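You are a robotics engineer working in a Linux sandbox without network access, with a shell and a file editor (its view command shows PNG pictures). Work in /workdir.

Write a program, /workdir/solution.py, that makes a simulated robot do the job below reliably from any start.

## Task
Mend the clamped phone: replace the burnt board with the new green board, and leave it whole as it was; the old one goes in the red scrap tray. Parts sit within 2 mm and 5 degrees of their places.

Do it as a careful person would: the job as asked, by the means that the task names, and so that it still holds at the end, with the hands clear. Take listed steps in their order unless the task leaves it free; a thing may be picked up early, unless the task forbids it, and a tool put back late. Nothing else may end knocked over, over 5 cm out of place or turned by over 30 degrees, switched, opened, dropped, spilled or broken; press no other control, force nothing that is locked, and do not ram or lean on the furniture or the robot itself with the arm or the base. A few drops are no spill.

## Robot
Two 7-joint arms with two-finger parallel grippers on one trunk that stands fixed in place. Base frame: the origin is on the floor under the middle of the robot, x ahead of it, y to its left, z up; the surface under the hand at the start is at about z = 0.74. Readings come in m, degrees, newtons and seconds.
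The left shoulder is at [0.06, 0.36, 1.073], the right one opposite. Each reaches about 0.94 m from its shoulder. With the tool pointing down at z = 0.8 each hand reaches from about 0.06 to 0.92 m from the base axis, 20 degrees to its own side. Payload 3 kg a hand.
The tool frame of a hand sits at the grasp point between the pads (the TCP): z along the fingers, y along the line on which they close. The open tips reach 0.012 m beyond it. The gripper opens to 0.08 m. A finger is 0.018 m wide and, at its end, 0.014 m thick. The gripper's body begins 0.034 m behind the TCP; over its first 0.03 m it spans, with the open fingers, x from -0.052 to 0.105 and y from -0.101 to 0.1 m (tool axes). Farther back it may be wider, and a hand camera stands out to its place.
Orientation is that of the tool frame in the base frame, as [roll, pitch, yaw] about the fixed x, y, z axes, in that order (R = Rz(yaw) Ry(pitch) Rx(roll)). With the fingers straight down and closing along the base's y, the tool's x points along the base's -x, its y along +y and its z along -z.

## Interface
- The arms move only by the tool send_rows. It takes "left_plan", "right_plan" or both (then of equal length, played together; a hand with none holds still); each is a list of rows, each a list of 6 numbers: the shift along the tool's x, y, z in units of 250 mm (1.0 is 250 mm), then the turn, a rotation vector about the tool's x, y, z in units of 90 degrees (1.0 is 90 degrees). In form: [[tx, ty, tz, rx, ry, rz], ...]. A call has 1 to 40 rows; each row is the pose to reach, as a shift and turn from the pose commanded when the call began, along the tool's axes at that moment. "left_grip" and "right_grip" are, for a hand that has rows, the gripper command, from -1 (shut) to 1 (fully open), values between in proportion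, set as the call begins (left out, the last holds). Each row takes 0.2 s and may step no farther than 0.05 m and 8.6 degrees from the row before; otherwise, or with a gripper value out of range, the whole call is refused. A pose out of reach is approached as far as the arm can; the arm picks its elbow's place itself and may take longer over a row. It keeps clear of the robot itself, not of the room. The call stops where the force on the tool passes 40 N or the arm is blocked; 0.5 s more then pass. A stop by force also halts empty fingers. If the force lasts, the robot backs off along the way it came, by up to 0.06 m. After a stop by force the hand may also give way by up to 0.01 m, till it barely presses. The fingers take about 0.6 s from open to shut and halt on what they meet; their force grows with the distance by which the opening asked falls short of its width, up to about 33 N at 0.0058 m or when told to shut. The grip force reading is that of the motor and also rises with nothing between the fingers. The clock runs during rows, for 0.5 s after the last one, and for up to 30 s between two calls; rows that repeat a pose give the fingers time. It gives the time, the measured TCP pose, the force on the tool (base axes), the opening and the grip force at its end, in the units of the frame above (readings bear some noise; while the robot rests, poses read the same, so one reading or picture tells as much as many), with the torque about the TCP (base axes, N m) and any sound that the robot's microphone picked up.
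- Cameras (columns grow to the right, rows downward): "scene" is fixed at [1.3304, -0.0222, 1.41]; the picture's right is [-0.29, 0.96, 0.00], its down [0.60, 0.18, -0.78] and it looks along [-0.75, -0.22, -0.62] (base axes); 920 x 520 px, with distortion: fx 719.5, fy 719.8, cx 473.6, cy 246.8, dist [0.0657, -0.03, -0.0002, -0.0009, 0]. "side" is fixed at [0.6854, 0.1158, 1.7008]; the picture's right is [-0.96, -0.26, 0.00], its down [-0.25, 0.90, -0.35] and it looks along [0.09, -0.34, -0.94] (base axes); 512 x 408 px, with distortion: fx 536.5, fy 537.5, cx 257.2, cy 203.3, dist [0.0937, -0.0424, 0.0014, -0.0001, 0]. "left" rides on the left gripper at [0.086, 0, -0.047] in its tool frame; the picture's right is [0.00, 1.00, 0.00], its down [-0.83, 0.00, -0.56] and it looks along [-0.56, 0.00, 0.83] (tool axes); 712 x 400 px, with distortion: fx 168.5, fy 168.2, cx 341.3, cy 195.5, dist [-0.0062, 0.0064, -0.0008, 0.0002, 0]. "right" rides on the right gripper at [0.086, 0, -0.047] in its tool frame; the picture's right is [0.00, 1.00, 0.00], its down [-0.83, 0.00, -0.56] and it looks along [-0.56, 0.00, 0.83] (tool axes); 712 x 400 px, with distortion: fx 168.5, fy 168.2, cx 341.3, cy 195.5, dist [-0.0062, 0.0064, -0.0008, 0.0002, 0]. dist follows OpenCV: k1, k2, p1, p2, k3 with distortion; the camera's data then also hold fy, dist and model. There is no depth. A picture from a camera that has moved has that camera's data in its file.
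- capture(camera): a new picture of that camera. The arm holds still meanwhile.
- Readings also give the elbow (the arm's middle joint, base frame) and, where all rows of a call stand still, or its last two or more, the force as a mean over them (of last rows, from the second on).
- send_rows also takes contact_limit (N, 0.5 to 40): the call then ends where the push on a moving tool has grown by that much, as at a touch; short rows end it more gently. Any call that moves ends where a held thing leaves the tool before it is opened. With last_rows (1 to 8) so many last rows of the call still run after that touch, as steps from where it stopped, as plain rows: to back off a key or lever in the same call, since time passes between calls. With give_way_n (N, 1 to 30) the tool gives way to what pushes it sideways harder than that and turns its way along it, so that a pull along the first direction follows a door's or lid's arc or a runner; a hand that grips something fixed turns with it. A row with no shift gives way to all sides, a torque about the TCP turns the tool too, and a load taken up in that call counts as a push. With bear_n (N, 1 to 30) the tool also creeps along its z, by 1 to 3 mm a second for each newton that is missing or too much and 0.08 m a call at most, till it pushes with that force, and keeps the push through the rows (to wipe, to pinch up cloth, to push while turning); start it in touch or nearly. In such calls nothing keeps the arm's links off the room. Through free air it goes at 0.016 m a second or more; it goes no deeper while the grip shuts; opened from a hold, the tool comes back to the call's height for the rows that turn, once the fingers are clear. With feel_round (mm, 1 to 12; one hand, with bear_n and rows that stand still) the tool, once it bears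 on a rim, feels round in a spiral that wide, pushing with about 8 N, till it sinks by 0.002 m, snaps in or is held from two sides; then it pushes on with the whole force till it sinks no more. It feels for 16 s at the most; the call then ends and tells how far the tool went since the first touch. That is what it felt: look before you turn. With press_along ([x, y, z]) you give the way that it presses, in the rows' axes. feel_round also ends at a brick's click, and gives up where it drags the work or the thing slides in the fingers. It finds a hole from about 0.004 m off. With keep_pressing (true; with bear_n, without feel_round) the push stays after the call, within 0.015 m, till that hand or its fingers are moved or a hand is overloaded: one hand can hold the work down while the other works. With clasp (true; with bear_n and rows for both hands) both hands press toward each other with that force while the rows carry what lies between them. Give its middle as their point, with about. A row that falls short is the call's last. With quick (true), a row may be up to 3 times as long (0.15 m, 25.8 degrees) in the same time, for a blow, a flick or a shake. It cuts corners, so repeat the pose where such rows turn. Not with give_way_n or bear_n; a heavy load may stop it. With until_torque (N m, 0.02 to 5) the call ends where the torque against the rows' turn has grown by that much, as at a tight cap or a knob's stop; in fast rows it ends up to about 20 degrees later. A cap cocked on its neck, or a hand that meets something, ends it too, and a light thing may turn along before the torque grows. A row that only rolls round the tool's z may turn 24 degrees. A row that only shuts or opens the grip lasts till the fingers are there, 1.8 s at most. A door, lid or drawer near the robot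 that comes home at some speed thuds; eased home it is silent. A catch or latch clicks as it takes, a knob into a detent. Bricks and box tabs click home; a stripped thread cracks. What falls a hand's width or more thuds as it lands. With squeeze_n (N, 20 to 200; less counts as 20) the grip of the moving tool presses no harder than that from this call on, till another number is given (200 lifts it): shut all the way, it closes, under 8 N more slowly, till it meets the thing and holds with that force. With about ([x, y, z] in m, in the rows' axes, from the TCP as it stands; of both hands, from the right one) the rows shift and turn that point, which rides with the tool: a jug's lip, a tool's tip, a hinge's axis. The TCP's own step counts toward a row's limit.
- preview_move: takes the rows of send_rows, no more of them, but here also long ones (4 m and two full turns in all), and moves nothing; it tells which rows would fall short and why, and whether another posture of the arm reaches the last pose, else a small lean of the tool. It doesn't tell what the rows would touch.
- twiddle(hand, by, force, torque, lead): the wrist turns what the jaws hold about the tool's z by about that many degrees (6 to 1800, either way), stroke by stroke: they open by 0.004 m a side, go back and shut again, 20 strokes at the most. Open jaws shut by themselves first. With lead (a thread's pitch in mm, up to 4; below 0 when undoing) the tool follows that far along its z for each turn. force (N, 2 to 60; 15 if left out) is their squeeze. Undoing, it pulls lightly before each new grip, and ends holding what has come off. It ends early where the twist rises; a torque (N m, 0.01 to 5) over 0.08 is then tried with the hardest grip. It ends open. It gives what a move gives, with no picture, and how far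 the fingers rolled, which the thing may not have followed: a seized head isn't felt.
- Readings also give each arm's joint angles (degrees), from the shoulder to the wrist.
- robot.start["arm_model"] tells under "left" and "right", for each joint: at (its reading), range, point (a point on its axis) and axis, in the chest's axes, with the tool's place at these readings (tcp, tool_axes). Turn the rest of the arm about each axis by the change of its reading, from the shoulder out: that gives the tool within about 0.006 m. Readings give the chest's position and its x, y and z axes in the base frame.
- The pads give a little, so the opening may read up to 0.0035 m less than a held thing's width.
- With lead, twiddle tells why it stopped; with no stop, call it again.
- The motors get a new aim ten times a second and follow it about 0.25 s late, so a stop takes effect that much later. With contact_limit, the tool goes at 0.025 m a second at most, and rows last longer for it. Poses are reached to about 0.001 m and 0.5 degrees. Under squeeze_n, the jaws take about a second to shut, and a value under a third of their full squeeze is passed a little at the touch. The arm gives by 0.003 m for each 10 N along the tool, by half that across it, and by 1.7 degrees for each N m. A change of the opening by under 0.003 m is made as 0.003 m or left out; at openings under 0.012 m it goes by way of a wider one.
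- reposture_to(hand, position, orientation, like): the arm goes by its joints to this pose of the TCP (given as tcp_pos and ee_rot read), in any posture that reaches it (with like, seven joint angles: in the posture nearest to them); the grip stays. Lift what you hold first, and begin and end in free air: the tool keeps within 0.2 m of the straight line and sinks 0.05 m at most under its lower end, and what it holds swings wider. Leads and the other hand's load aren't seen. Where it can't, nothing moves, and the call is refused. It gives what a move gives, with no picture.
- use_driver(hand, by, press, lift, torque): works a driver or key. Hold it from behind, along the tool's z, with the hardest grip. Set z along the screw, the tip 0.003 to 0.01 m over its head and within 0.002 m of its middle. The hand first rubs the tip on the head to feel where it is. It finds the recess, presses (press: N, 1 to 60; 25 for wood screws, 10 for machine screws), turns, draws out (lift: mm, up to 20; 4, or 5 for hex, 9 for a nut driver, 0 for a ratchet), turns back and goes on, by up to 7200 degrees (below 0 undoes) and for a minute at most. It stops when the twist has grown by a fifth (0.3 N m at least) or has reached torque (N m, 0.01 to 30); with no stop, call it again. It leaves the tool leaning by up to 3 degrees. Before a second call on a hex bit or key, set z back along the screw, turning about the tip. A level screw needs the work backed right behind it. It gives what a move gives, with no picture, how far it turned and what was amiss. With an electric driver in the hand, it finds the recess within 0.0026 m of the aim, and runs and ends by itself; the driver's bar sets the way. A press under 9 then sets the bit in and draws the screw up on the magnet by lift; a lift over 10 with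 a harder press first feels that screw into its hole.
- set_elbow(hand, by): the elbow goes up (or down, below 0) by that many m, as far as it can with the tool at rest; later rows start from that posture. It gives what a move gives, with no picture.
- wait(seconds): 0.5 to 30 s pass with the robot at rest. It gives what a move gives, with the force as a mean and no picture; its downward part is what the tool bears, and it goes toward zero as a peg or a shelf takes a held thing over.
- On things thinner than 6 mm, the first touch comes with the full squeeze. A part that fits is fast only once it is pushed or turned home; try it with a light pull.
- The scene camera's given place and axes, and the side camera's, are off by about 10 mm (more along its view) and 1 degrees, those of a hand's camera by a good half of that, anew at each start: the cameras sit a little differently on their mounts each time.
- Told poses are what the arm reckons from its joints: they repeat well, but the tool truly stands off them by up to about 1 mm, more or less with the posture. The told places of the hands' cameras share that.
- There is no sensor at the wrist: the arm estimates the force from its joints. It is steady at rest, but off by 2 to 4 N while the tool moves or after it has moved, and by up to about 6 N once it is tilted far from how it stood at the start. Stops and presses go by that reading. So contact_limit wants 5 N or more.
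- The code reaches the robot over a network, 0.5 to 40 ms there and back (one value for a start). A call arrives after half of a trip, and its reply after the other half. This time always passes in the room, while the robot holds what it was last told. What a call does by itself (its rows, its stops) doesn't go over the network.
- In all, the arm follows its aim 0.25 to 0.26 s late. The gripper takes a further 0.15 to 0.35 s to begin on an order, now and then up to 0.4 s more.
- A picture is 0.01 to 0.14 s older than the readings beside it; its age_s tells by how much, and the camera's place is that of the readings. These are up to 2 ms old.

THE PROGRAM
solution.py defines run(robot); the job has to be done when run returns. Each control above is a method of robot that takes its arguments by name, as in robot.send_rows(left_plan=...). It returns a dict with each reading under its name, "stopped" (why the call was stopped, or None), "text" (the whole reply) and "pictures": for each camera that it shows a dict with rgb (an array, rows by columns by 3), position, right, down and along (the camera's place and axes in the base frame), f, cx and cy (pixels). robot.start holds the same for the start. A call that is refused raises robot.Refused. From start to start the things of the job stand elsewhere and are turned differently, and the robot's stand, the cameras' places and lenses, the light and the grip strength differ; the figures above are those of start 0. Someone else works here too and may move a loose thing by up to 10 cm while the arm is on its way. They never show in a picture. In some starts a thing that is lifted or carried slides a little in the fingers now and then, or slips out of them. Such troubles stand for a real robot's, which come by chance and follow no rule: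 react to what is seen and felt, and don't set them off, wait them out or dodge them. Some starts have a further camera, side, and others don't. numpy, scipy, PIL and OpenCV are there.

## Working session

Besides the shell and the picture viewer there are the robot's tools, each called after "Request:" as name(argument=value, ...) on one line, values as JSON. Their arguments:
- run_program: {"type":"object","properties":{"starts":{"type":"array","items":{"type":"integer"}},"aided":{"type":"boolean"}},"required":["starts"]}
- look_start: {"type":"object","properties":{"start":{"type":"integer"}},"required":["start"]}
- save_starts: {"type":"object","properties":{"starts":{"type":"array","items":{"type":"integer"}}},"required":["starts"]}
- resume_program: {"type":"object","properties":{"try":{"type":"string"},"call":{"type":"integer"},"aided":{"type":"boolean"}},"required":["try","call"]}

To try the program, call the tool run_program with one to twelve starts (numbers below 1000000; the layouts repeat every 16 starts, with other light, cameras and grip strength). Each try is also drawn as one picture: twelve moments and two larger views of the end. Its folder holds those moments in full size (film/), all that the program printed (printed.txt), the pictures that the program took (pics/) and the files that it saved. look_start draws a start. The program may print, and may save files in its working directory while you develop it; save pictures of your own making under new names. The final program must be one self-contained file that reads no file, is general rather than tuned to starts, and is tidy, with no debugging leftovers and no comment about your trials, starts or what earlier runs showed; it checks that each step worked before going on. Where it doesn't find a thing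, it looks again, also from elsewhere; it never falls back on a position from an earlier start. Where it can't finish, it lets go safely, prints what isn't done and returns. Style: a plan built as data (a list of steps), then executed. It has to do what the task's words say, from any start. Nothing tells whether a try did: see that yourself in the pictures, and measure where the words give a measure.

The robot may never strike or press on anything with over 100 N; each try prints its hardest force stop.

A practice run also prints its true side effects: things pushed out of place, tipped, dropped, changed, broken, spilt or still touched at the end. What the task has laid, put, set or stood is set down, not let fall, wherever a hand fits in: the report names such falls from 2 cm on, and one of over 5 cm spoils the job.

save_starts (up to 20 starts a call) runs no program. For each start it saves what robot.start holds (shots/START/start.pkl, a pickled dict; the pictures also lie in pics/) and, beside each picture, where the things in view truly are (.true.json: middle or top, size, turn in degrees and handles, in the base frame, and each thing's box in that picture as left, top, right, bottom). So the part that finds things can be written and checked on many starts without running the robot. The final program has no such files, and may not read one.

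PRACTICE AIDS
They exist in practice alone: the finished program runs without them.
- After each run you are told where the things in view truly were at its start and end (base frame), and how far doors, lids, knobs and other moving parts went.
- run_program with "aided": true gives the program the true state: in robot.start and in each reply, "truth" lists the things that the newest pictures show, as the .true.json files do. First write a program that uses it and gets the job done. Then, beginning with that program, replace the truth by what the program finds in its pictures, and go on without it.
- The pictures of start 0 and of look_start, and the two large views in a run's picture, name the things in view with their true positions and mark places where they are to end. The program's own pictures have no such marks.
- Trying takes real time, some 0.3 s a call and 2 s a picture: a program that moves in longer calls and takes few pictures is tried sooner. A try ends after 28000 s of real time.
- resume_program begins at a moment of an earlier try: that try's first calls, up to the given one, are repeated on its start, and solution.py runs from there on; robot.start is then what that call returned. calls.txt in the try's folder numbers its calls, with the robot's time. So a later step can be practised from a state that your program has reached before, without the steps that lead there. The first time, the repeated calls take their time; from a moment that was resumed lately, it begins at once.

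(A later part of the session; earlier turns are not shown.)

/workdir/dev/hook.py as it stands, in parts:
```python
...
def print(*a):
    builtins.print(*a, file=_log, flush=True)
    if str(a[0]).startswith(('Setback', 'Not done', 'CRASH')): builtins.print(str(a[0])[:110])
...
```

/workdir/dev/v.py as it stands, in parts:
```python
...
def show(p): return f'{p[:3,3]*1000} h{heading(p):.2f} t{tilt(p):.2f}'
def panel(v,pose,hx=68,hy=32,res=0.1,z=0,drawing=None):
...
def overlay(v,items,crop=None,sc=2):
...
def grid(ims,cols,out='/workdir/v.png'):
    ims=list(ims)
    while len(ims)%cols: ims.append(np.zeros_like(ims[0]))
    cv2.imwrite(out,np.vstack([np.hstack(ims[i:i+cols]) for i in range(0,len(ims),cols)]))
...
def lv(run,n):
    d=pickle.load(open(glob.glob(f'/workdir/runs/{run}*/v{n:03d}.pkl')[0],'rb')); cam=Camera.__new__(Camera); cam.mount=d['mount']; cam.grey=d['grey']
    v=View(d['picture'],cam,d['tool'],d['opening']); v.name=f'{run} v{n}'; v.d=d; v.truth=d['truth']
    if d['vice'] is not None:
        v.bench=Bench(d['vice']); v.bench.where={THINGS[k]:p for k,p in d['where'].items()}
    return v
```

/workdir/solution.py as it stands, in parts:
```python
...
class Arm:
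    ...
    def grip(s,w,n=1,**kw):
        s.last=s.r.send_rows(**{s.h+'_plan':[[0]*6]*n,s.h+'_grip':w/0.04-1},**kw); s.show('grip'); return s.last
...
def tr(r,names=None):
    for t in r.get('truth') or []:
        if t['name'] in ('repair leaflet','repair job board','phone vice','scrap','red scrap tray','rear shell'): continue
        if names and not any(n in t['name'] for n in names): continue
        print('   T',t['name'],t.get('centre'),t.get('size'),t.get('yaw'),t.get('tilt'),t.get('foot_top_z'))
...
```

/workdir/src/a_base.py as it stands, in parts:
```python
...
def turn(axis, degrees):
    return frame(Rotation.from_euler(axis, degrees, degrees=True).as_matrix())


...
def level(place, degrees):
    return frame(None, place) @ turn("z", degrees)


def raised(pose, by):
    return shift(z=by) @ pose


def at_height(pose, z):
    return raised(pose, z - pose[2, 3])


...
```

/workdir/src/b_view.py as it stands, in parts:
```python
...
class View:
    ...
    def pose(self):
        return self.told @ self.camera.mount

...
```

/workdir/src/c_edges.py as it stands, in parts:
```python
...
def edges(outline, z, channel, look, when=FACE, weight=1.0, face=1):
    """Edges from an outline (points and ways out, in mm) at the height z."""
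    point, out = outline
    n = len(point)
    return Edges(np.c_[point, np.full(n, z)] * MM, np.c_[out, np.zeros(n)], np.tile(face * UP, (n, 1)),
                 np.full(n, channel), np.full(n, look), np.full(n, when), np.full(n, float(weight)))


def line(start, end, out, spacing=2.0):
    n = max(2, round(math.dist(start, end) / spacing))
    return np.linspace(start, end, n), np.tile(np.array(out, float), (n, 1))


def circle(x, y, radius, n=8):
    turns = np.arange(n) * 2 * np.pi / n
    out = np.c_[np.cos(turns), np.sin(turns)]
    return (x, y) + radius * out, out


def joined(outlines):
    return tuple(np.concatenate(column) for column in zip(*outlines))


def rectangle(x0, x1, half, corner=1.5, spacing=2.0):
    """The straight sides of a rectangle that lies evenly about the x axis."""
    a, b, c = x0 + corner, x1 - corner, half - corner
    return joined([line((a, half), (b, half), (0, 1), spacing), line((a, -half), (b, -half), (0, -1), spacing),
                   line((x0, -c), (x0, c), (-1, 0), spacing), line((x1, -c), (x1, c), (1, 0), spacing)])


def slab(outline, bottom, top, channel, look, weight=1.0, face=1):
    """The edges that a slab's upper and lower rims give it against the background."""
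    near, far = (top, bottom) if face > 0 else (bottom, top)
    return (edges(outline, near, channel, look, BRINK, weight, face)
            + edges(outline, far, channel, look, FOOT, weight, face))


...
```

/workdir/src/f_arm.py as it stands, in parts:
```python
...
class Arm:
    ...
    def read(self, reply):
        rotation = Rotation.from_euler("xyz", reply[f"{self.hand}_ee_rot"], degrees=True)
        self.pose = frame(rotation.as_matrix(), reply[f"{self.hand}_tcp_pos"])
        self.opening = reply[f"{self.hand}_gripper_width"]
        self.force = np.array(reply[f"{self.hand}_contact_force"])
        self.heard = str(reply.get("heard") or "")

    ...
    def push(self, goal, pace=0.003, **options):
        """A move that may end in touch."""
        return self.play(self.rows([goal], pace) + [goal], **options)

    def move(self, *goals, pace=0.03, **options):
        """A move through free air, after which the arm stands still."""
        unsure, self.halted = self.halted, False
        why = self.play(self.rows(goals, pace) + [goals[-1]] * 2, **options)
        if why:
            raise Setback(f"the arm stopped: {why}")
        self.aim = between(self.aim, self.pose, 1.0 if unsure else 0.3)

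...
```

Request:
run_program(starts=[3,18,7,9,17,20], aided=true)

```text
start 3: the program ran to its end; ended at 95 s after 85 calls; force stops 0; side effects: none; picture: runs/021_start3/film.png
truly, at the start (base frame, m): new green board middle [0.714, -0.203, 0.758], turned -180.0 degrees; small screen middle [0.836, -0.231, 0.787], turned -180.0 degrees; keypad middle [0.836, -0.175, 0.789], turned -180.0 degrees; rear shell middle [0.836, -0.203, 0.781], turned -180.0 degrees; front cover middle [0.836, -0.203, 0.785], turned -180.0 degrees; scrap top [0.631, -0.203, 0.752], turned -180.0 degrees; red scrap tray middle [0.631, -0.203, 0.757], turned -180.0 degrees
truly, at the end (base frame, m): new green board middle [0.714, -0.203, 0.758], turned -180.0 degrees; small screen middle [0.834, -0.23, 0.787], turned 180.0 degrees; keypad middle [0.834, -0.175, 0.789], turned -180.0 degrees; rear shell middle [0.834, -0.202, 0.781], turned 180.0 degrees; front cover middle [0.834, -0.202, 0.785], turned -180.0 degrees; scrap top [0.631, -0.203, 0.752], turned -180.0 degrees; phone vice middle [0.834, -0.202, 0.762], turned 180.0 degrees; repair job board middle [0.836, -0.213, 0.748], turned -180.0 degrees; red scrap tray middle [0.631, -0.203, 0.757], turned -180.0 degrees; repair leaflet middle [0.828, -0.484, 0.873], turned -180.0 degrees
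grip 28.3 
 pull 4/0.1 4/0.2 6/0.2 -0/3.0pop
SHORT ['time: 20.8', "right joints allow a turn about the tool's z of: [20.0, -320.0]"]
SHORT ['time: 21.7', "right joints allow a turn about the tool's z of: [20.0, -320.0]", 'heard: snap']
 press 13 15 30snap
SHORT ['time: 26.0', "right joints allow a turn about the tool's z of: [20.0, -320.0]"]
 pull -2/10.1 -1/11.0 -1/12.2 -2/12.6 -1/14.3
[('rear shell', [0.807, 0.823]), ('front cover', [0.811, 0.825])]
 press 9 12 16
 pull 2/9.8 3/11.0 3/11.8 3/12.9 3/13.9
[('rear shell', [0.774, 0.789]), ('front cover', [0.793, 0.806])]
SHORT ['time: 85.6', "right joints allow a turn about the tool's z of: [20.0, -320.0]"]
SHORT ['time: 86.5', "right joints allow a turn about the tool's z of: [20.0, -320.0]", 'heard: snap']
 press 9 11 22snap
SHORT ['time: 91.0', "right joints allow a turn about the tool's z of: [20.0, -320.0]"]

start 18: the program ran to its end; ended at 99 s after 90 calls; force stops 2, the hardest at 53 N; side effects: none; picture: runs/021_start18/film.png
truly, at the start (base frame, m): new green board middle [0.714, -0.203, 0.758], turned -180.0 degrees; small screen middle [0.836, -0.231, 0.787], turned -180.0 degrees; keypad middle [0.836, -0.175, 0.789], turned -180.0 degrees; rear shell middle [0.836, -0.203, 0.781], turned -180.0 degrees; front cover middle [0.836, -0.203, 0.785], turned -180.0 degrees; scrap top [0.631, -0.203, 0.752], turned -180.0 degrees; red scrap tray middle [0.631, -0.203, 0.757], turned -180.0 degrees; repair leaflet middle [0.825, -0.477, 0.873], turned -180.0 degrees; phone vice middle [0.836, -0.203, 0.762], turned -180.0 degrees
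truly, at the end (base frame, m): new green board middle [0.714, -0.203, 0.758], turned -180.0 degrees; small screen middle [0.835, -0.228, 0.787], turned 180.0 degrees; keypad middle [0.834, -0.173, 0.789], turned -180.0 degrees; rear shell middle [0.834, -0.2, 0.781], turned -180.0 degrees; front cover middle [0.835, -0.2, 0.786], turned -180.0 degrees; scrap top [0.631, -0.203, 0.752], turned -180.0 degrees; phone vice middle [0.834, -0.2, 0.762], turned -180.0 degrees; repair job board middle [0.836, -0.213, 0.748], turned -180.0 degrees; red scrap tray middle [0.631, -0.203, 0.757], turned -180.0 degrees; repair leaflet middle [0.825, -0.477, 0.873], turned -180.0 degrees
grip 39.7 
 pull 3/0.0 6/0.0 9/0.1 0/3.6pop
 press 7 10 11snap
 pull 15/5.8 15/6.5 15/7.2 15/8.4 15/9.8
[('rear shell', [0.783, 0.799]), ('front cover', [0.787, 0.801])]
SHORT ['time: 48.9', "right joints allow a turn about the tool's z of: [20.0, -320.0]"]
SHORT ['time: 49.8', "right joints allow a turn about the tool's z of: [20.0, -320.0]"]
SHORT ['time: 51.6', "right joints allow a turn about the tool's z of: [20.0, -320.0]", 'stops so far: 1, the hardest at 49 N']
SHORT ['time: 52.5', "right joints allow a turn about the tool's z of: [20.0, -320.0]", 'stops so far: 1, the hardest at 49 N']
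SHORT ['time: 54.2', "right joints allow a turn about the tool's z of: [20.0, -320.0]", 'heard: snap', 'stops so far: 2, the hardest at 53 N']
 press 32 1pop 27snap
SHORT ['time: 59.5', "right joints allow a turn about the tool's z of: [20.0, -320.0]", 'stops so far: 2, the hardest at 53 N']
 pull 2/10.9 2/11.4 -0/12.5 -1/13.0 -1/13.9
[('rear shell', [0.808, 0.824]), ('front cover', [0.814, 0.828])]
 press 0 0 2

start 7: the program ran to its end; ended at 70 s after 60 calls; force stops 3, the hardest at 51 N; side effects: none; picture: runs/021_start7/film.png
truly, at the start (base frame, m): new green board middle [0.714, -0.203, 0.758], turned 180.0 degrees; small screen middle [0.836, -0.231, 0.787], turned -180.0 degrees; keypad middle [0.836, -0.176, 0.789], turned 180.0 degrees; rear shell middle [0.836, -0.203, 0.781], turned -180.0 degrees; front cover middle [0.836, -0.203, 0.785], turned -180.0 degrees; scrap top [0.631, -0.203, 0.752], turned 180.0 degrees; red scrap tray middle [0.631, -0.203, 0.757], turned 180.0 degrees; repair leaflet middle [0.837, -0.477, 0.873], turned -179.0 degrees
truly, at the end (base frame, m): new green board middle [0.714, -0.203, 0.758], turned 180.0 degrees; small screen middle [0.837, -0.232, 0.787], turned 179.0 degrees; keypad middle [0.837, -0.176, 0.789], turned -180.0 degrees; rear shell middle [0.837, -0.204, 0.781], turned -180.0 degrees; front cover middle [0.837, -0.204, 0.785], turned -180.0 degrees; scrap top [0.631, -0.203, 0.752], turned 180.0 degrees; phone vice middle [0.837, -0.204, 0.762], turned -180.0 degrees; repair job board middle [0.836, -0.213, 0.748], turned 180.0 degrees; red scrap tray middle [0.631, -0.203, 0.757], turned 180.0 degrees; repair leaflet middle [0.837, -0.477, 0.873], turned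 -179.0 degrees
grip 34.8 
 pull 3/0.1 6/0.1 9/0.2 -1/1.2pop
SHORT ['time: 20.2', "right joints allow a turn about the tool's z of: [20.0, -320.0]"]
SHORT ['time: 21.1', "right joints allow a turn about the tool's z of: [20.0, -320.0]"]
 press 8 22 -12snap
 pull 7/0.2 8/0.3 10/0.3 11/0.3 0/8.6pop
SHORT ['time: 43.3', "right joints allow a turn about the tool's z of: [20.0, -320.0]", 'stops so far: 1, the hardest at 51 N']
SHORT ['time: 44.3', "right joints allow a turn about the tool's z of: [20.0, -320.0]", 'stops so far: 1, the hardest at 51 N']
 press 12 28 1snap
 pull 1/0.0 3/0.0 6/0.1 1/5.9pop
SHORT ['time: 60.2', "right joints allow a turn about the tool's z of: [20.0, -320.0]", 'stops so far: 2, the hardest at 51 N']
SHORT ['time: 61.1', "right joints allow a turn about the tool's z of: [20.0, -320.0]", 'stops so far: 2, the hardest at 51 N']
 press 8 22 -4snap

start 9: the program ran to its end; ended at 94 s after 86 calls; force stops 0; side effects: none; picture: runs/021_start9/film.png
truly, at the start (base frame, m): new green board middle [0.714, -0.203, 0.758], turned -180.0 degrees; small screen middle [0.836, -0.231, 0.787], turned -180.0 degrees; keypad middle [0.836, -0.175, 0.789], turned -180.0 degrees; rear shell middle [0.836, -0.203, 0.781], turned -180.0 degrees; front cover middle [0.836, -0.203, 0.785], turned -180.0 degrees; scrap top [0.631, -0.203, 0.752], turned -180.0 degrees; red scrap tray middle [0.631, -0.203, 0.757], turned -180.0 degrees; repair leaflet middle [0.834, -0.484, 0.873], turned 179.0 degrees
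truly, at the end (base frame, m): new green board middle [0.714, -0.203, 0.758], turned -180.0 degrees; small screen middle [0.834, -0.232, 0.787], turned 180.0 degrees; keypad middle [0.834, -0.176, 0.789], turned 179.0 degrees; rear shell middle [0.835, -0.204, 0.781], turned 180.0 degrees; front cover middle [0.835, -0.204, 0.785], turned -180.0 degrees; scrap top [0.631, -0.203, 0.752], turned -180.0 degrees; phone vice middle [0.835, -0.204, 0.762], turned 180.0 degrees; repair job board middle [0.836, -0.213, 0.748], turned -180.0 degrees; red scrap tray middle [0.631, -0.203, 0.757], turned -180.0 degrees; repair leaflet middle [0.834, -0.484, 0.873], turned 179.0 degrees
grip 37.1 
 pull 3/0.1 6/0.1 9/0.2 -5/0.7pop
SHORT ['time: 21.1', "right joints allow a turn about the tool's z of: [20.0, -320.0]"]
SHORT ['time: 22.0', "right joints allow a turn about the tool's z of: [20.0, -320.0]", 'heard: snap']
 press 12 15 29snap
SHORT ['time: 25.8', "right joints allow a turn about the tool's z of: [20.0, -320.0]"]
 pull -15/15.7 -16/16.9 -15/17.6 -14/19.0 -15/20.1
[('rear shell', [0.774, 0.789]), ('front cover', [0.81, 0.824])]
 press 22 22 24
 pull -1/9.6 -1/10.8 0/11.7 1/12.6 1/13.7
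[('rear shell', [0.774, 0.789]), ('front cover', [0.793, 0.806])]
SHORT ['time: 84.8', "right joints allow a turn about the tool's z of: [20.0, -320.0]"]
SHORT ['time: 85.7', "right joints allow a turn about the tool's z of: [20.0, -320.0]", 'heard: snap']
 press 12 13 29snap
SHORT ['time: 90.0', "right joints allow a turn about the tool's z of: [20.0, -320.0]"]

start 17: the program ran to its end; ended at 100 s after 90 calls; force stops 2, the hardest at 47 N; side effects: none; picture: runs/021_start17/film.png
truly, at the start (base frame, m): new green board middle [0.714, -0.203, 0.758], turned -180.0 degrees; small screen middle [0.836, -0.231, 0.787], turned -180.0 degrees; keypad middle [0.836, -0.175, 0.789], turned -180.0 degrees; rear shell middle [0.836, -0.203, 0.781], turned -180.0 degrees; front cover middle [0.836, -0.203, 0.785], turned -180.0 degrees; scrap top [0.631, -0.203, 0.752], turned -180.0 degrees; red scrap tray middle [0.631, -0.203, 0.757], turned -180.0 degrees
truly, at the end (base frame, m): new green board middle [0.714, -0.203, 0.758], turned -180.0 degrees; small screen middle [0.834, -0.23, 0.787], turned -180.0 degrees; keypad middle [0.834, -0.175, 0.789], turned 179.0 degrees; rear shell middle [0.834, -0.202, 0.781], turned 180.0 degrees; front cover middle [0.834, -0.202, 0.786], turned 180.0 degrees; scrap top [0.631, -0.203, 0.752], turned -180.0 degrees; phone vice middle [0.834, -0.202, 0.762], turned 180.0 degrees; repair job board middle [0.836, -0.213, 0.748], turned -180.0 degrees; red scrap tray middle [0.631, -0.203, 0.757], turned -180.0 degrees; repair leaflet middle [0.865, -0.482, 0.873], turned 180.0 degrees
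grip 32.7 
 pull 5/0.1 7/0.1 10/0.1 13/0.2 4/2.1pop
 press 
 pull 17/6.1 16/6.6 18/8.1 18/8.8 18/9.3
[('rear shell', [0.782, 0.798]), ('front cover', [0.786, 0.8])]
SHORT ['time: 44.5', "right joints allow a turn about the tool's z of: [20.0, -320.0]"]
SHORT ['time: 45.4', "right joints allow a turn about the tool's z of: [20.0, -320.0]"]
SHORT ['time: 46.3', "right joints allow a turn about the tool's z of: [20.0, -320.0]"]
SHORT ['time: 48.0', "right joints allow a turn about the tool's z of: [20.0, -320.0]", 'stops so far: 1, the hardest at 46 N']
SHORT ['time: 48.9', "right joints allow a turn about the tool's z of: [20.0, -320.0]", 'stops so far: 1, the hardest at 46 N']
SHORT ['time: 49.9', "right joints allow a turn about the tool's z of: [20.0, -320.0]", 'stops so far: 1, the hardest at 46 N']
SHORT ['time: 51.8', "right joints allow a turn about the tool's z of: [20.0, -320.0]", 'stops so far: 2, the hardest at 47 N']
SHORT ['time: 52.7', "right joints allow a turn about the tool's z of: [20.0, -320.0]", 'heard: snap', 'stops so far: 2, the hardest at 47 N']
 press -5pop 8 22snap
SHORT ['time: 57.6', "right joints allow a turn about the tool's z of: [20.0, -320.0]", 'stops so far: 2, the hardest at 47 N']
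 pull 0/8.4 1/9.9 1/11.4 0/12.0 1/13.5
[('rear shell', [0.805, 0.82]), ('front cover', [0.809, 0.823])]
 press 4 7 10

start 20: the program ran to its end; ended at 105 s after 98 calls; force stops 4, the hardest at 56 N; side effects: none; picture: runs/021_start20/film.png
truly, at the start (base frame, m): new green board middle [0.714, -0.203, 0.758], turned -180.0 degrees; small screen middle [0.836, -0.231, 0.787], turned -180.0 degrees; keypad middle [0.836, -0.175, 0.789], turned -180.0 degrees; rear shell middle [0.836, -0.203, 0.781], turned -180.0 degrees; front cover middle [0.836, -0.203, 0.785], turned -180.0 degrees; scrap top [0.618, -0.197, 0.752], turned -170.0 degrees; red scrap tray middle [0.618, -0.197, 0.757], turned -170.0 degrees
truly, at the end (base frame, m): new green board middle [0.714, -0.203, 0.758], turned -180.0 degrees; small screen middle [0.836, -0.231, 0.787], turned 180.0 degrees; keypad middle [0.836, -0.175, 0.789], turned 180.0 degrees; rear shell middle [0.836, -0.203, 0.781], turned 180.0 degrees; front cover middle [0.836, -0.203, 0.786], turned -180.0 degrees; scrap top [0.618, -0.197, 0.752], turned -170.0 degrees; phone vice middle [0.836, -0.203, 0.762], turned 180.0 degrees; repair job board middle [0.836, -0.213, 0.748], turned -180.0 degrees; red scrap tray middle [0.618, -0.197, 0.757], turned -170.0 degrees; repair leaflet middle [0.83, -0.476, 0.873], turned 178.0 degrees
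grip 33.9 
 pull 4/0.1 8/0.1 10/0.2 13/0.2 -1/9.9pop
SHORT ['time: 16.9', "right joints allow a turn about the tool's z of: [20.0, -320.0]"]
SHORT ['time: 21.5', "right joints allow a turn about the tool's z of: [20.0, -320.0]"]
SHORT ['time: 23.4', "right joints allow a turn about the tool's z of: [20.0, -320.0]"]
SHORT ['time: 25.1', "right joints allow a turn about the tool's z of: [20.0, -320.0]", 'stops so far: 1, the hardest at 50 N']
SHORT ['time: 26.0', "right joints allow a turn about the tool's z of: [20.0, -320.0]", 'stops so far: 1, the hardest at 50 N']
SHORT ['time: 27.7', "right joints allow a turn about the tool's z of: [20.0, -320.0]", 'stops so far: 2, the hardest at 55 N']
SHORT ['time: 29.6', "right joints allow a turn about the tool's z of: [20.0, -320.0]", 'stops so far: 3, the hardest at 55 N']
 press 1 28 2
 pull 4/9.4 3/10.4 4/11.3 3/12.3 4/13.3
[('rear shell', [0.774, 0.789]), ('front cover', [0.792, 0.806])]
SHORT ['time: 59.0', "right joints allow a turn about the tool's z of: [20.0, -320.0]", 'stops so far: 4, the hardest at 56 N']
SHORT ['time: 59.9', "right joints allow a turn about the tool's z of: [20.0, -320.0]", 'heard: snap', 'stops so far: 4, the hardest at 56 N']
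 press 11 14 27snap
SHORT ['time: 63.9', "right joints allow a turn about the tool's z of: [20.0, -320.0]", 'stops so far: 4, the hardest at 56 N']
 pull 1/9.7 1/10.3 1/11.6 1/11.9 0/13.7
[('rear shell', [0.807, 0.823]), ('front cover', [0.812, 0.828])]
 press 4 6 10
```

```bash
cd /workdir && cat > dev/e12.py <<'E'

def run(robot):
    arm = Arm(robot, 'right'); D = lambda z, x=0, y=0: level((0.836 + x * MM, -0.203 + y * MM, 0.793 + z * MM), 90) @ OVER
    arm.move(level((0.70, -0.203, 0.92), 90) @ OVER); arm.move(D(32), opening=0.066)
    out = open('log.txt', 'w')
    def go(p, tag, **k):
        arm.push(p, **k); s = f'{tag}:{f0 - arm.force[2]:.0f}/{(arm.pose[2, 3] - z0) * 1000:.1f}{arm.heard}'; tr.append(s); print(s, arm.force, file=out, flush=True)
        return 'pop' in arm.heard
    for rep in range(3):
        arm.move(D(8)); arm.push(D(0)); arm.grip(0); tr = ['g' + arm.heard]
        f0, z0 = arm.force[2], arm.pose[2, 3]
        def attempt():
            for k in range(1, 16):
                if go(D(0.7 * k), ''): return 'straight'
                if arm.pose[2, 3] - z0 > 0.0015: break
            k = 0.7 * k - 3
            for name, moves in (('wait', [D(k)] * 2), ('pitch', [D(k) @ turn('y', a) for a in (1.5, -1.5, 3, -3, 0)]), ('roll', [D(k) @ turn('x', a) for a in (1.5, -1.5, 3, -3, 0)]),
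                                ('yaw', [D(k) @ turn('z', a) for a in (1.5, -1.5, 0)])):
                for p in moves:
                    if go(p, name[0]): return name
            for h in (12, 20):
                go(D(0), 'b')
                if go(D(h), 'j', pace=0.05): return 'jerk'
        how = attempt()
        print(how, ' '.join(tr[-16:] if how != 'straight' else tr[-4:]))
        if how: go(D(8), 'up')
        go(D(0), 'down', pace=0.002); arm.push(at_height(arm.aim, arm.pose[2, 3])); arm.grip(0.066); arm.move(D(25)); arm.grip(0.038)
        top = D(10.5, 0, -4)
        arm.move(raised(top, 0.005)); rest = arm.force; arm.push(raised(top, -0.002))
        while how and 'snap' not in arm.heard and arm.force[2] - rest[2] < 32 and 'snap' not in tr[-1]: arm.push(raised(arm.aim, -0.002))
        print('  press', tr[-2:], round(arm.force[2] - rest[2]), arm.heard)
        arm.push(D(25), pace=0.008); arm.move(D(25), opening=0.066)
E
cat src/[a-f]_*.py dev/e12.py > solution.py
```

```text
(no output)
```

Request:
run_program(starts=[3,18,17])

```text
start 3: the program ran to its end; ended at 98 s after 80 calls; force stops 0; side effects: none; picture: runs/022_start3/film.png
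truly, at the start (base frame, m): new green board middle [0.714, -0.203, 0.758], turned -180.0 degrees; small screen middle [0.836, -0.231, 0.787], turned -180.0 degrees; keypad middle [0.836, -0.175, 0.789], turned -180.0 degrees; rear shell middle [0.836, -0.203, 0.781], turned -180.0 degrees; front cover middle [0.836, -0.203, 0.785], turned -180.0 degrees; scrap top [0.631, -0.203, 0.752], turned -180.0 degrees; red scrap tray middle [0.631, -0.203, 0.757], turned -180.0 degrees
truly, at the end (base frame, m): new green board middle [0.714, -0.203, 0.758], turned -180.0 degrees; small screen middle [0.837, -0.23, 0.787], turned -180.0 degrees; keypad middle [0.836, -0.175, 0.789], turned -180.0 degrees; rear shell middle [0.836, -0.202, 0.781], turned -180.0 degrees; front cover middle [0.836, -0.202, 0.785], turned -180.0 degrees; scrap top [0.631, -0.203, 0.752], turned -180.0 degrees; phone vice middle [0.836, -0.202, 0.762], turned -180.0 degrees; repair job board middle [0.836, -0.213, 0.748], turned -180.0 degrees; red scrap tray middle [0.631, -0.203, 0.757], turned -180.0 degrees; repair leaflet middle [0.828, -0.484, 0.873], turned -180.0 degrees
straight :2/0.1 :3/0.1 :6/0.1 :0/2.4pop
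  press ['up:1/7.7', 'down:-2/1.3'] 16 snap
pitch g :2/0.1 :5/0.1 :8/0.2 :9/0.2 :11/0.2 :14/0.4 :14/0.8 :14/1.4 :18/2.6 w:14/0.4 w:14/0.4 p:-0/3.2pop
  press ['up:1/8.4', 'down:-2/1.5'] 13 snap
pitch g :2/0.1 :5/0.1 :6/0.1 :9/0.1 :11/0.2 :12/0.3 :14/0.6 :14/0.8 :16/2.2 w:13/0.6 w:12/0.7 p:-2/2.7pop
  press ['up:2/7.7', 'down:-3/1.6'] 16 snap

start 18: the program ran to its end; ended at 101 s after 85 calls; force stops 0; side effects: none; picture: runs/022_start18/film.png
truly, at the start (base frame, m): new green board middle [0.714, -0.203, 0.758], turned -180.0 degrees; small screen middle [0.836, -0.231, 0.787], turned -180.0 degrees; keypad middle [0.836, -0.175, 0.789], turned -180.0 degrees; rear shell middle [0.836, -0.203, 0.781], turned -180.0 degrees; front cover middle [0.836, -0.203, 0.785], turned -180.0 degrees; scrap top [0.631, -0.203, 0.752], turned -180.0 degrees; red scrap tray middle [0.631, -0.203, 0.757], turned -180.0 degrees; repair leaflet middle [0.825, -0.477, 0.873], turned -180.0 degrees; phone vice middle [0.836, -0.203, 0.762], turned -180.0 degrees
truly, at the end (base frame, m): new green board middle [0.714, -0.203, 0.758], turned -180.0 degrees; small screen middle [0.837, -0.231, 0.787], turned 180.0 degrees; keypad middle [0.837, -0.175, 0.789], turned -180.0 degrees; rear shell middle [0.837, -0.203, 0.781], turned -180.0 degrees; front cover middle [0.837, -0.203, 0.785], turned -180.0 degrees; scrap top [0.631, -0.203, 0.752], turned -180.0 degrees; phone vice middle [0.837, -0.203, 0.762], turned -180.0 degrees; repair job board middle [0.836, -0.213, 0.748], turned -180.0 degrees; red scrap tray middle [0.631, -0.203, 0.757], turned -180.0 degrees; repair leaflet middle [0.825, -0.477, 0.873], turned -180.0 degrees
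straight :5/0.0 :8/0.1 :9/0.1 :0/4.1pop
  press ['up:2/7.5', 'down:-3/1.3'] 16 snap
pitch g :-0/0.0 :2/0.0 :5/0.0 :5/0.0 :8/0.0 :11/0.1 :11/0.1 :14/0.1 :16/0.4 :16/0.3 :18/1.8 w:14/0.0 w:13/0.0 p:13/0.4 p:1/4.9pop
  press ['up:2/6.8', 'down:-2/1.2'] 18 snap
pitch g :2/0.1 :5/0.2 :8/0.2 :9/0.3 :11/0.3 :12/0.4 :14/0.9 :16/2.4 w:12/0.5 w:11/0.6 p:-2/3.1pop
  press ['up:-2/8.3', 'down:-4/1.7'] 15 snap

start 17: the program ran to its end; ended at 103 s after 86 calls; force stops 0; side effects: none; picture: runs/022_start17/film.png
truly, at the start (base frame, m): new green board middle [0.714, -0.203, 0.758], turned -180.0 degrees; small screen middle [0.836, -0.231, 0.787], turned -180.0 degrees; keypad middle [0.836, -0.175, 0.789], turned -180.0 degrees; rear shell middle [0.836, -0.203, 0.781], turned -180.0 degrees; front cover middle [0.836, -0.203, 0.785], turned -180.0 degrees; scrap top [0.631, -0.203, 0.752], turned -180.0 degrees; red scrap tray middle [0.631, -0.203, 0.757], turned -180.0 degrees
truly, at the end (base frame, m): new green board middle [0.714, -0.203, 0.758], turned -180.0 degrees; small screen middle [0.837, -0.231, 0.787], turned 180.0 degrees; keypad middle [0.836, -0.176, 0.789], turned -180.0 degrees; rear shell middle [0.836, -0.203, 0.781], turned -180.0 degrees; front cover middle [0.836, -0.203, 0.785], turned 180.0 degrees; scrap top [0.631, -0.203, 0.752], turned -180.0 degrees; phone vice middle [0.836, -0.203, 0.762], turned -180.0 degrees; repair job board middle [0.836, -0.213, 0.748], turned -180.0 degrees; red scrap tray middle [0.631, -0.203, 0.757], turned -180.0 degrees; repair leaflet middle [0.865, -0.482, 0.873], turned 180.0 degrees
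straight :3/0.1 :6/0.1 :8/0.2 :-2/2.9pop
  press ['up:-1/7.7', 'down:-3/1.6'] 20 snap
pitch g :2/0.0 :5/0.1 :6/0.1 :8/0.2 :11/0.2 :12/0.3 :14/0.4 :14/0.9 :18/2.3 w:15/0.4 w:14/0.4 p:2/8.8pop
  press ['up:0/8.2', 'down:-4/1.7'] 22 snap
straight :9/0.2 :9/0.3 :10/0.3 :-1/6.8pop
  press ['up:-1/7.3', 'down:-4/1.6'] 26 snap
```

```bash
cd /workdir && cat > t.py <<'E'
exec(open('/workdir/dev/v.py').read())
ims=[overlay(lv(r,n+k),[],(130,0,580,330),1) for r,n in (('018_start0',11),('018_start0',18),('018_start0',25),('018_start0',32),('018_start1',11),('018_start1',25)) for k in range(4)]
grid(ims,4,'/workdir/v.png')
E
python t.py
```

```text
(no output)
```

View /workdir/v.png

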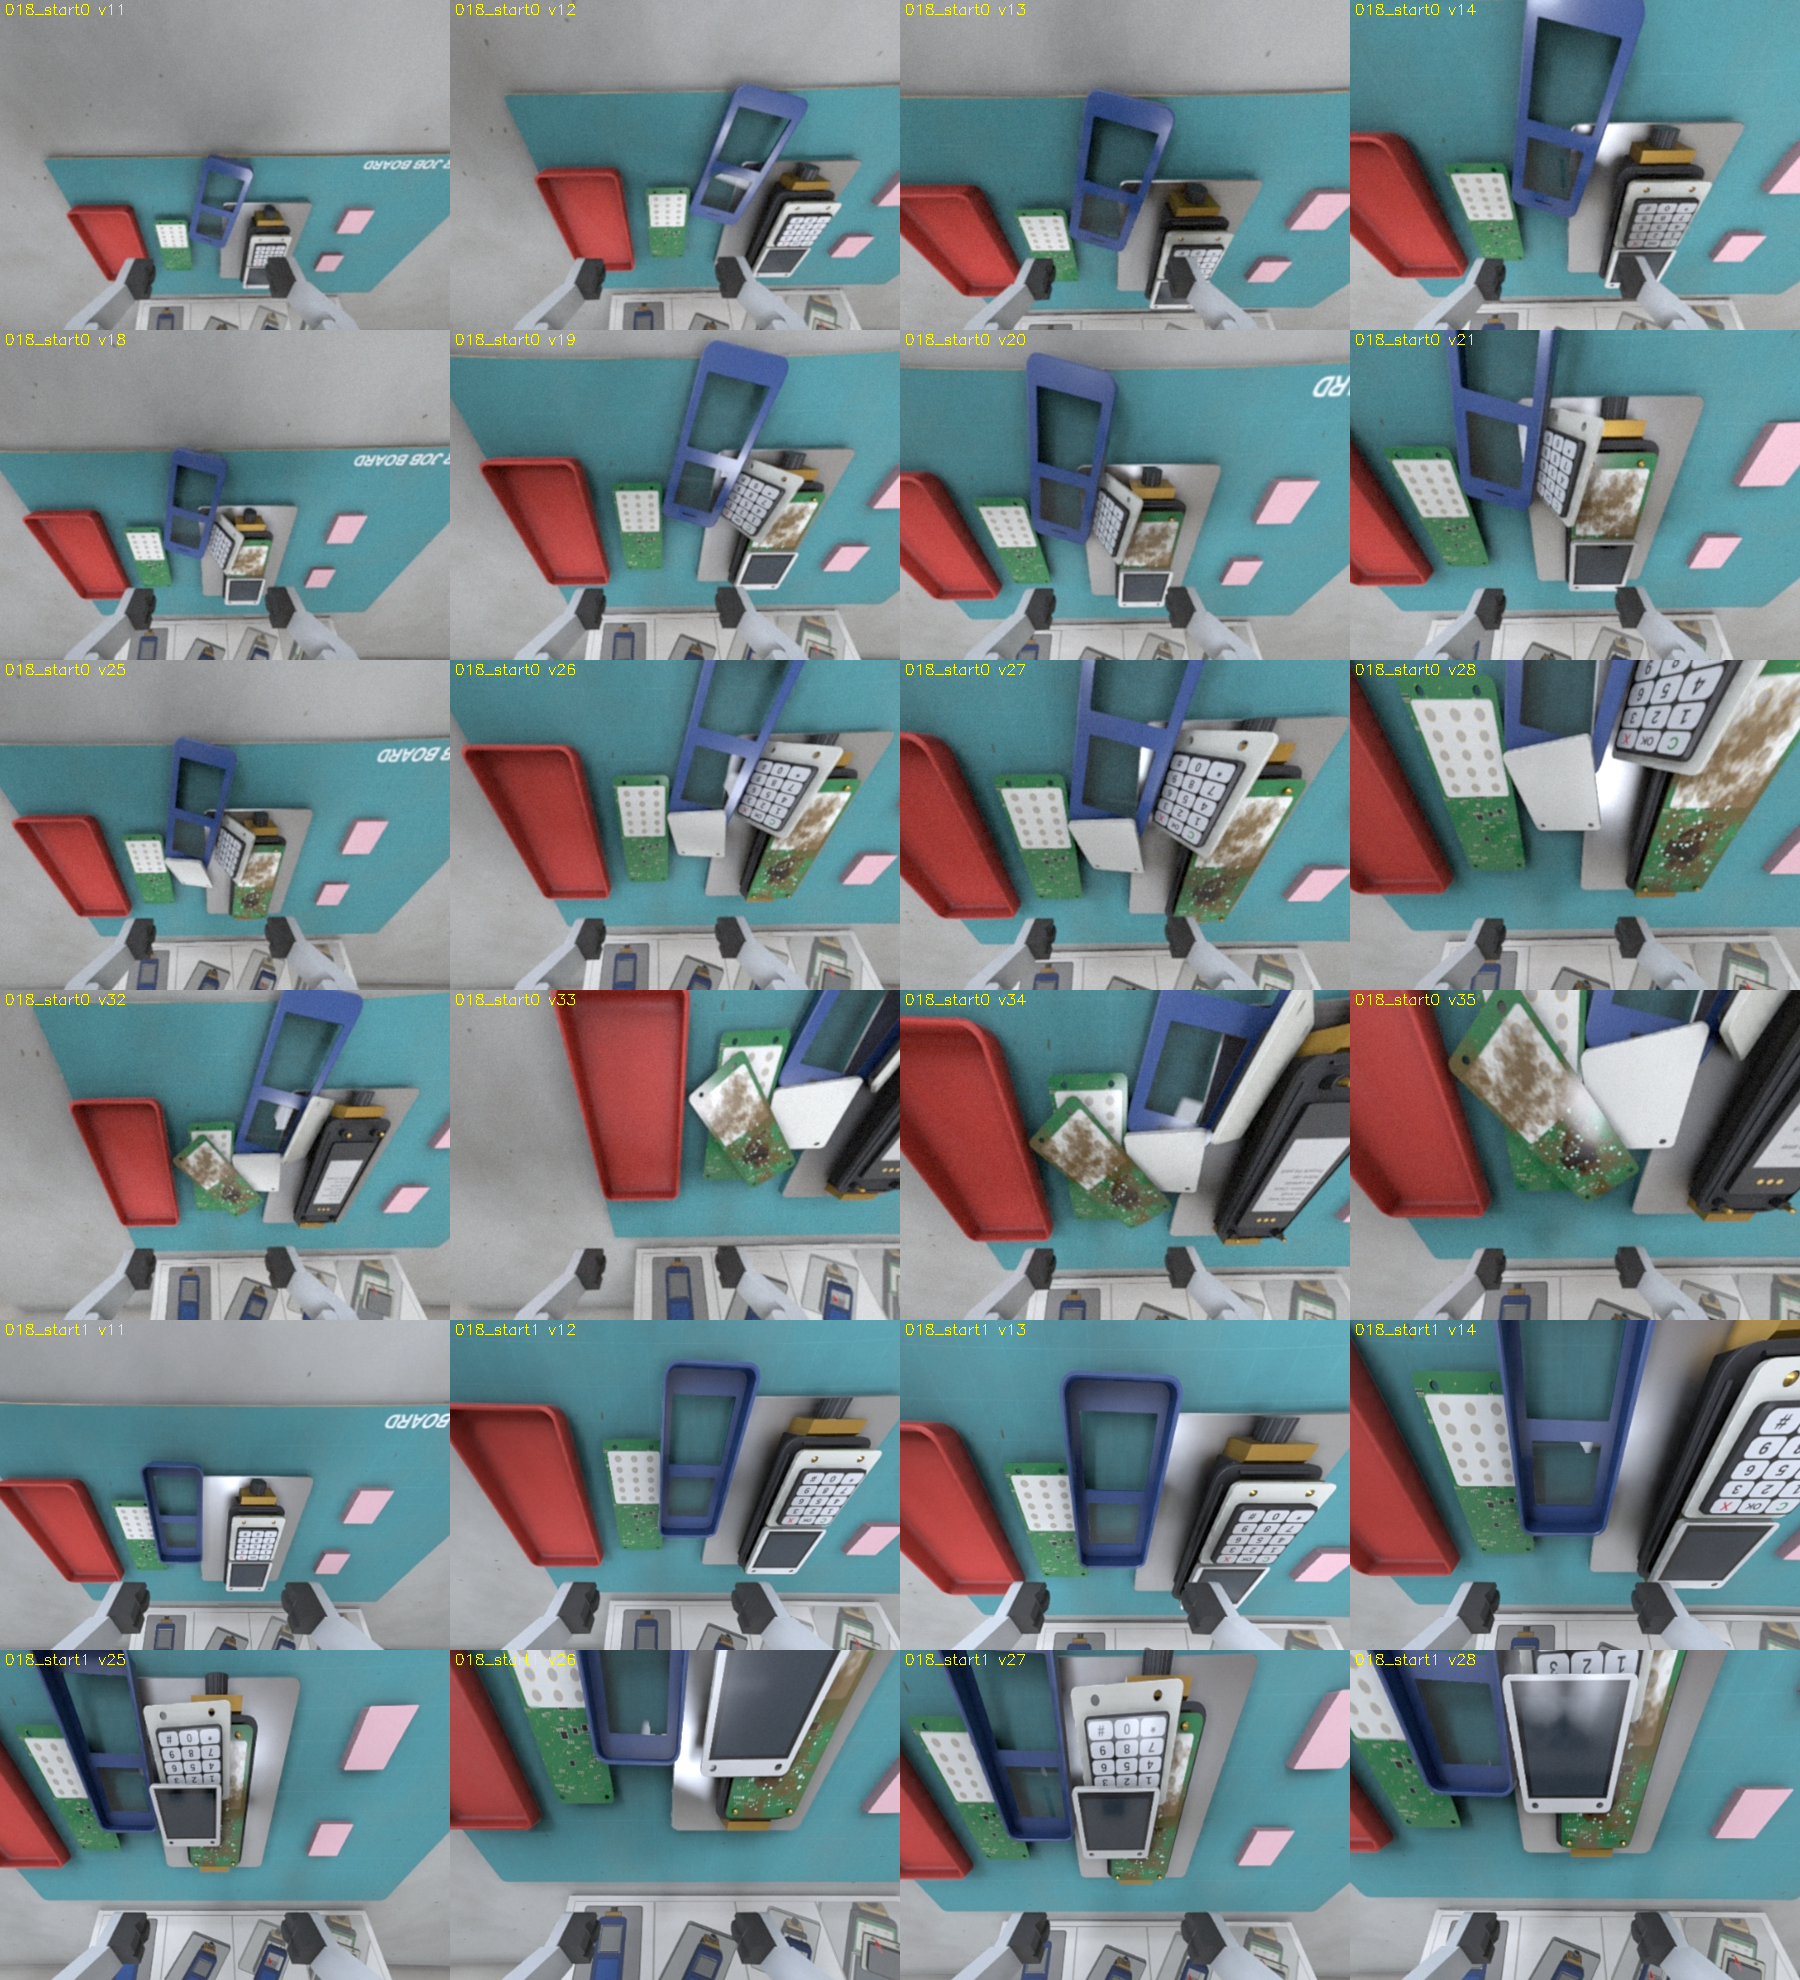

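```bash
cd /workdir && cat > t.py <<'E'
exec(open('/workdir/dev/v.py').read())
vs=[lv('015_start5',n) for n in (31,32,34)]
under=slab(rectangle(-55,55,22,5),1.8,3.4,"olive",BRIGHTER,1,face=-1)+edges(joined([circle(x,s*y,1.6) for x,y in((50,13),(-50,17)) for s in(-1,1)]),1.8,'olive',DARKER,face=-1)
best=None
for r in (-22,22):
    g=level((0.777,-0.204,0.759),90)@turn('x',180+r)
    p,s=fit(under,g,vs); print(show(p),s)
    if best is None or s>best[1]: best=p,s
p=best[0]
for nm,ol in (('x0',line((-45,-12),(-45,12),(-1,0))),('x1',line((30,-12),(30,12),(1,0))),('y',joined([line((-40,s*16),(20,s*16),(0,s)) for s in (-1,1)]))):
    pass
ims=[panel(v,p,z=0,res=0.15) for v in vs]
vs=[lv('018_start1',n) for n in (11,12,13,14)]
cov=sum([slab((lambda o:(o[0],-o[1]))(rectangle(*r)),11.8,13,'blue',BRIGHTER,face=-1) for r in ((3.4,46.6,19.55),(-43.6,-6.3,17.75))],slab(rectangle(-59.9,59.9,25.9,9),0,11.3,'blue',BRIGHTER,0.5,face=-1))
p,s=fit(cov,level((0.759,-0.168,0.7715),88)@OVER,vs); print(show(p),s)
ims+=[panel(v,p,z=11.8,res=0.15) for v in vs[1:]]
grid(ims,2)
E
python t.py
```

```text
[ 776.25 -203.86  758.92] h90.15 t156.30 0.8711413776294873
[ 776.25 -203.86  758.91] h90.16 t156.33 0.8729734622287448
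[ 758.99 -169.11  772.07] h88.35 t179.76 0.83617771214758
```

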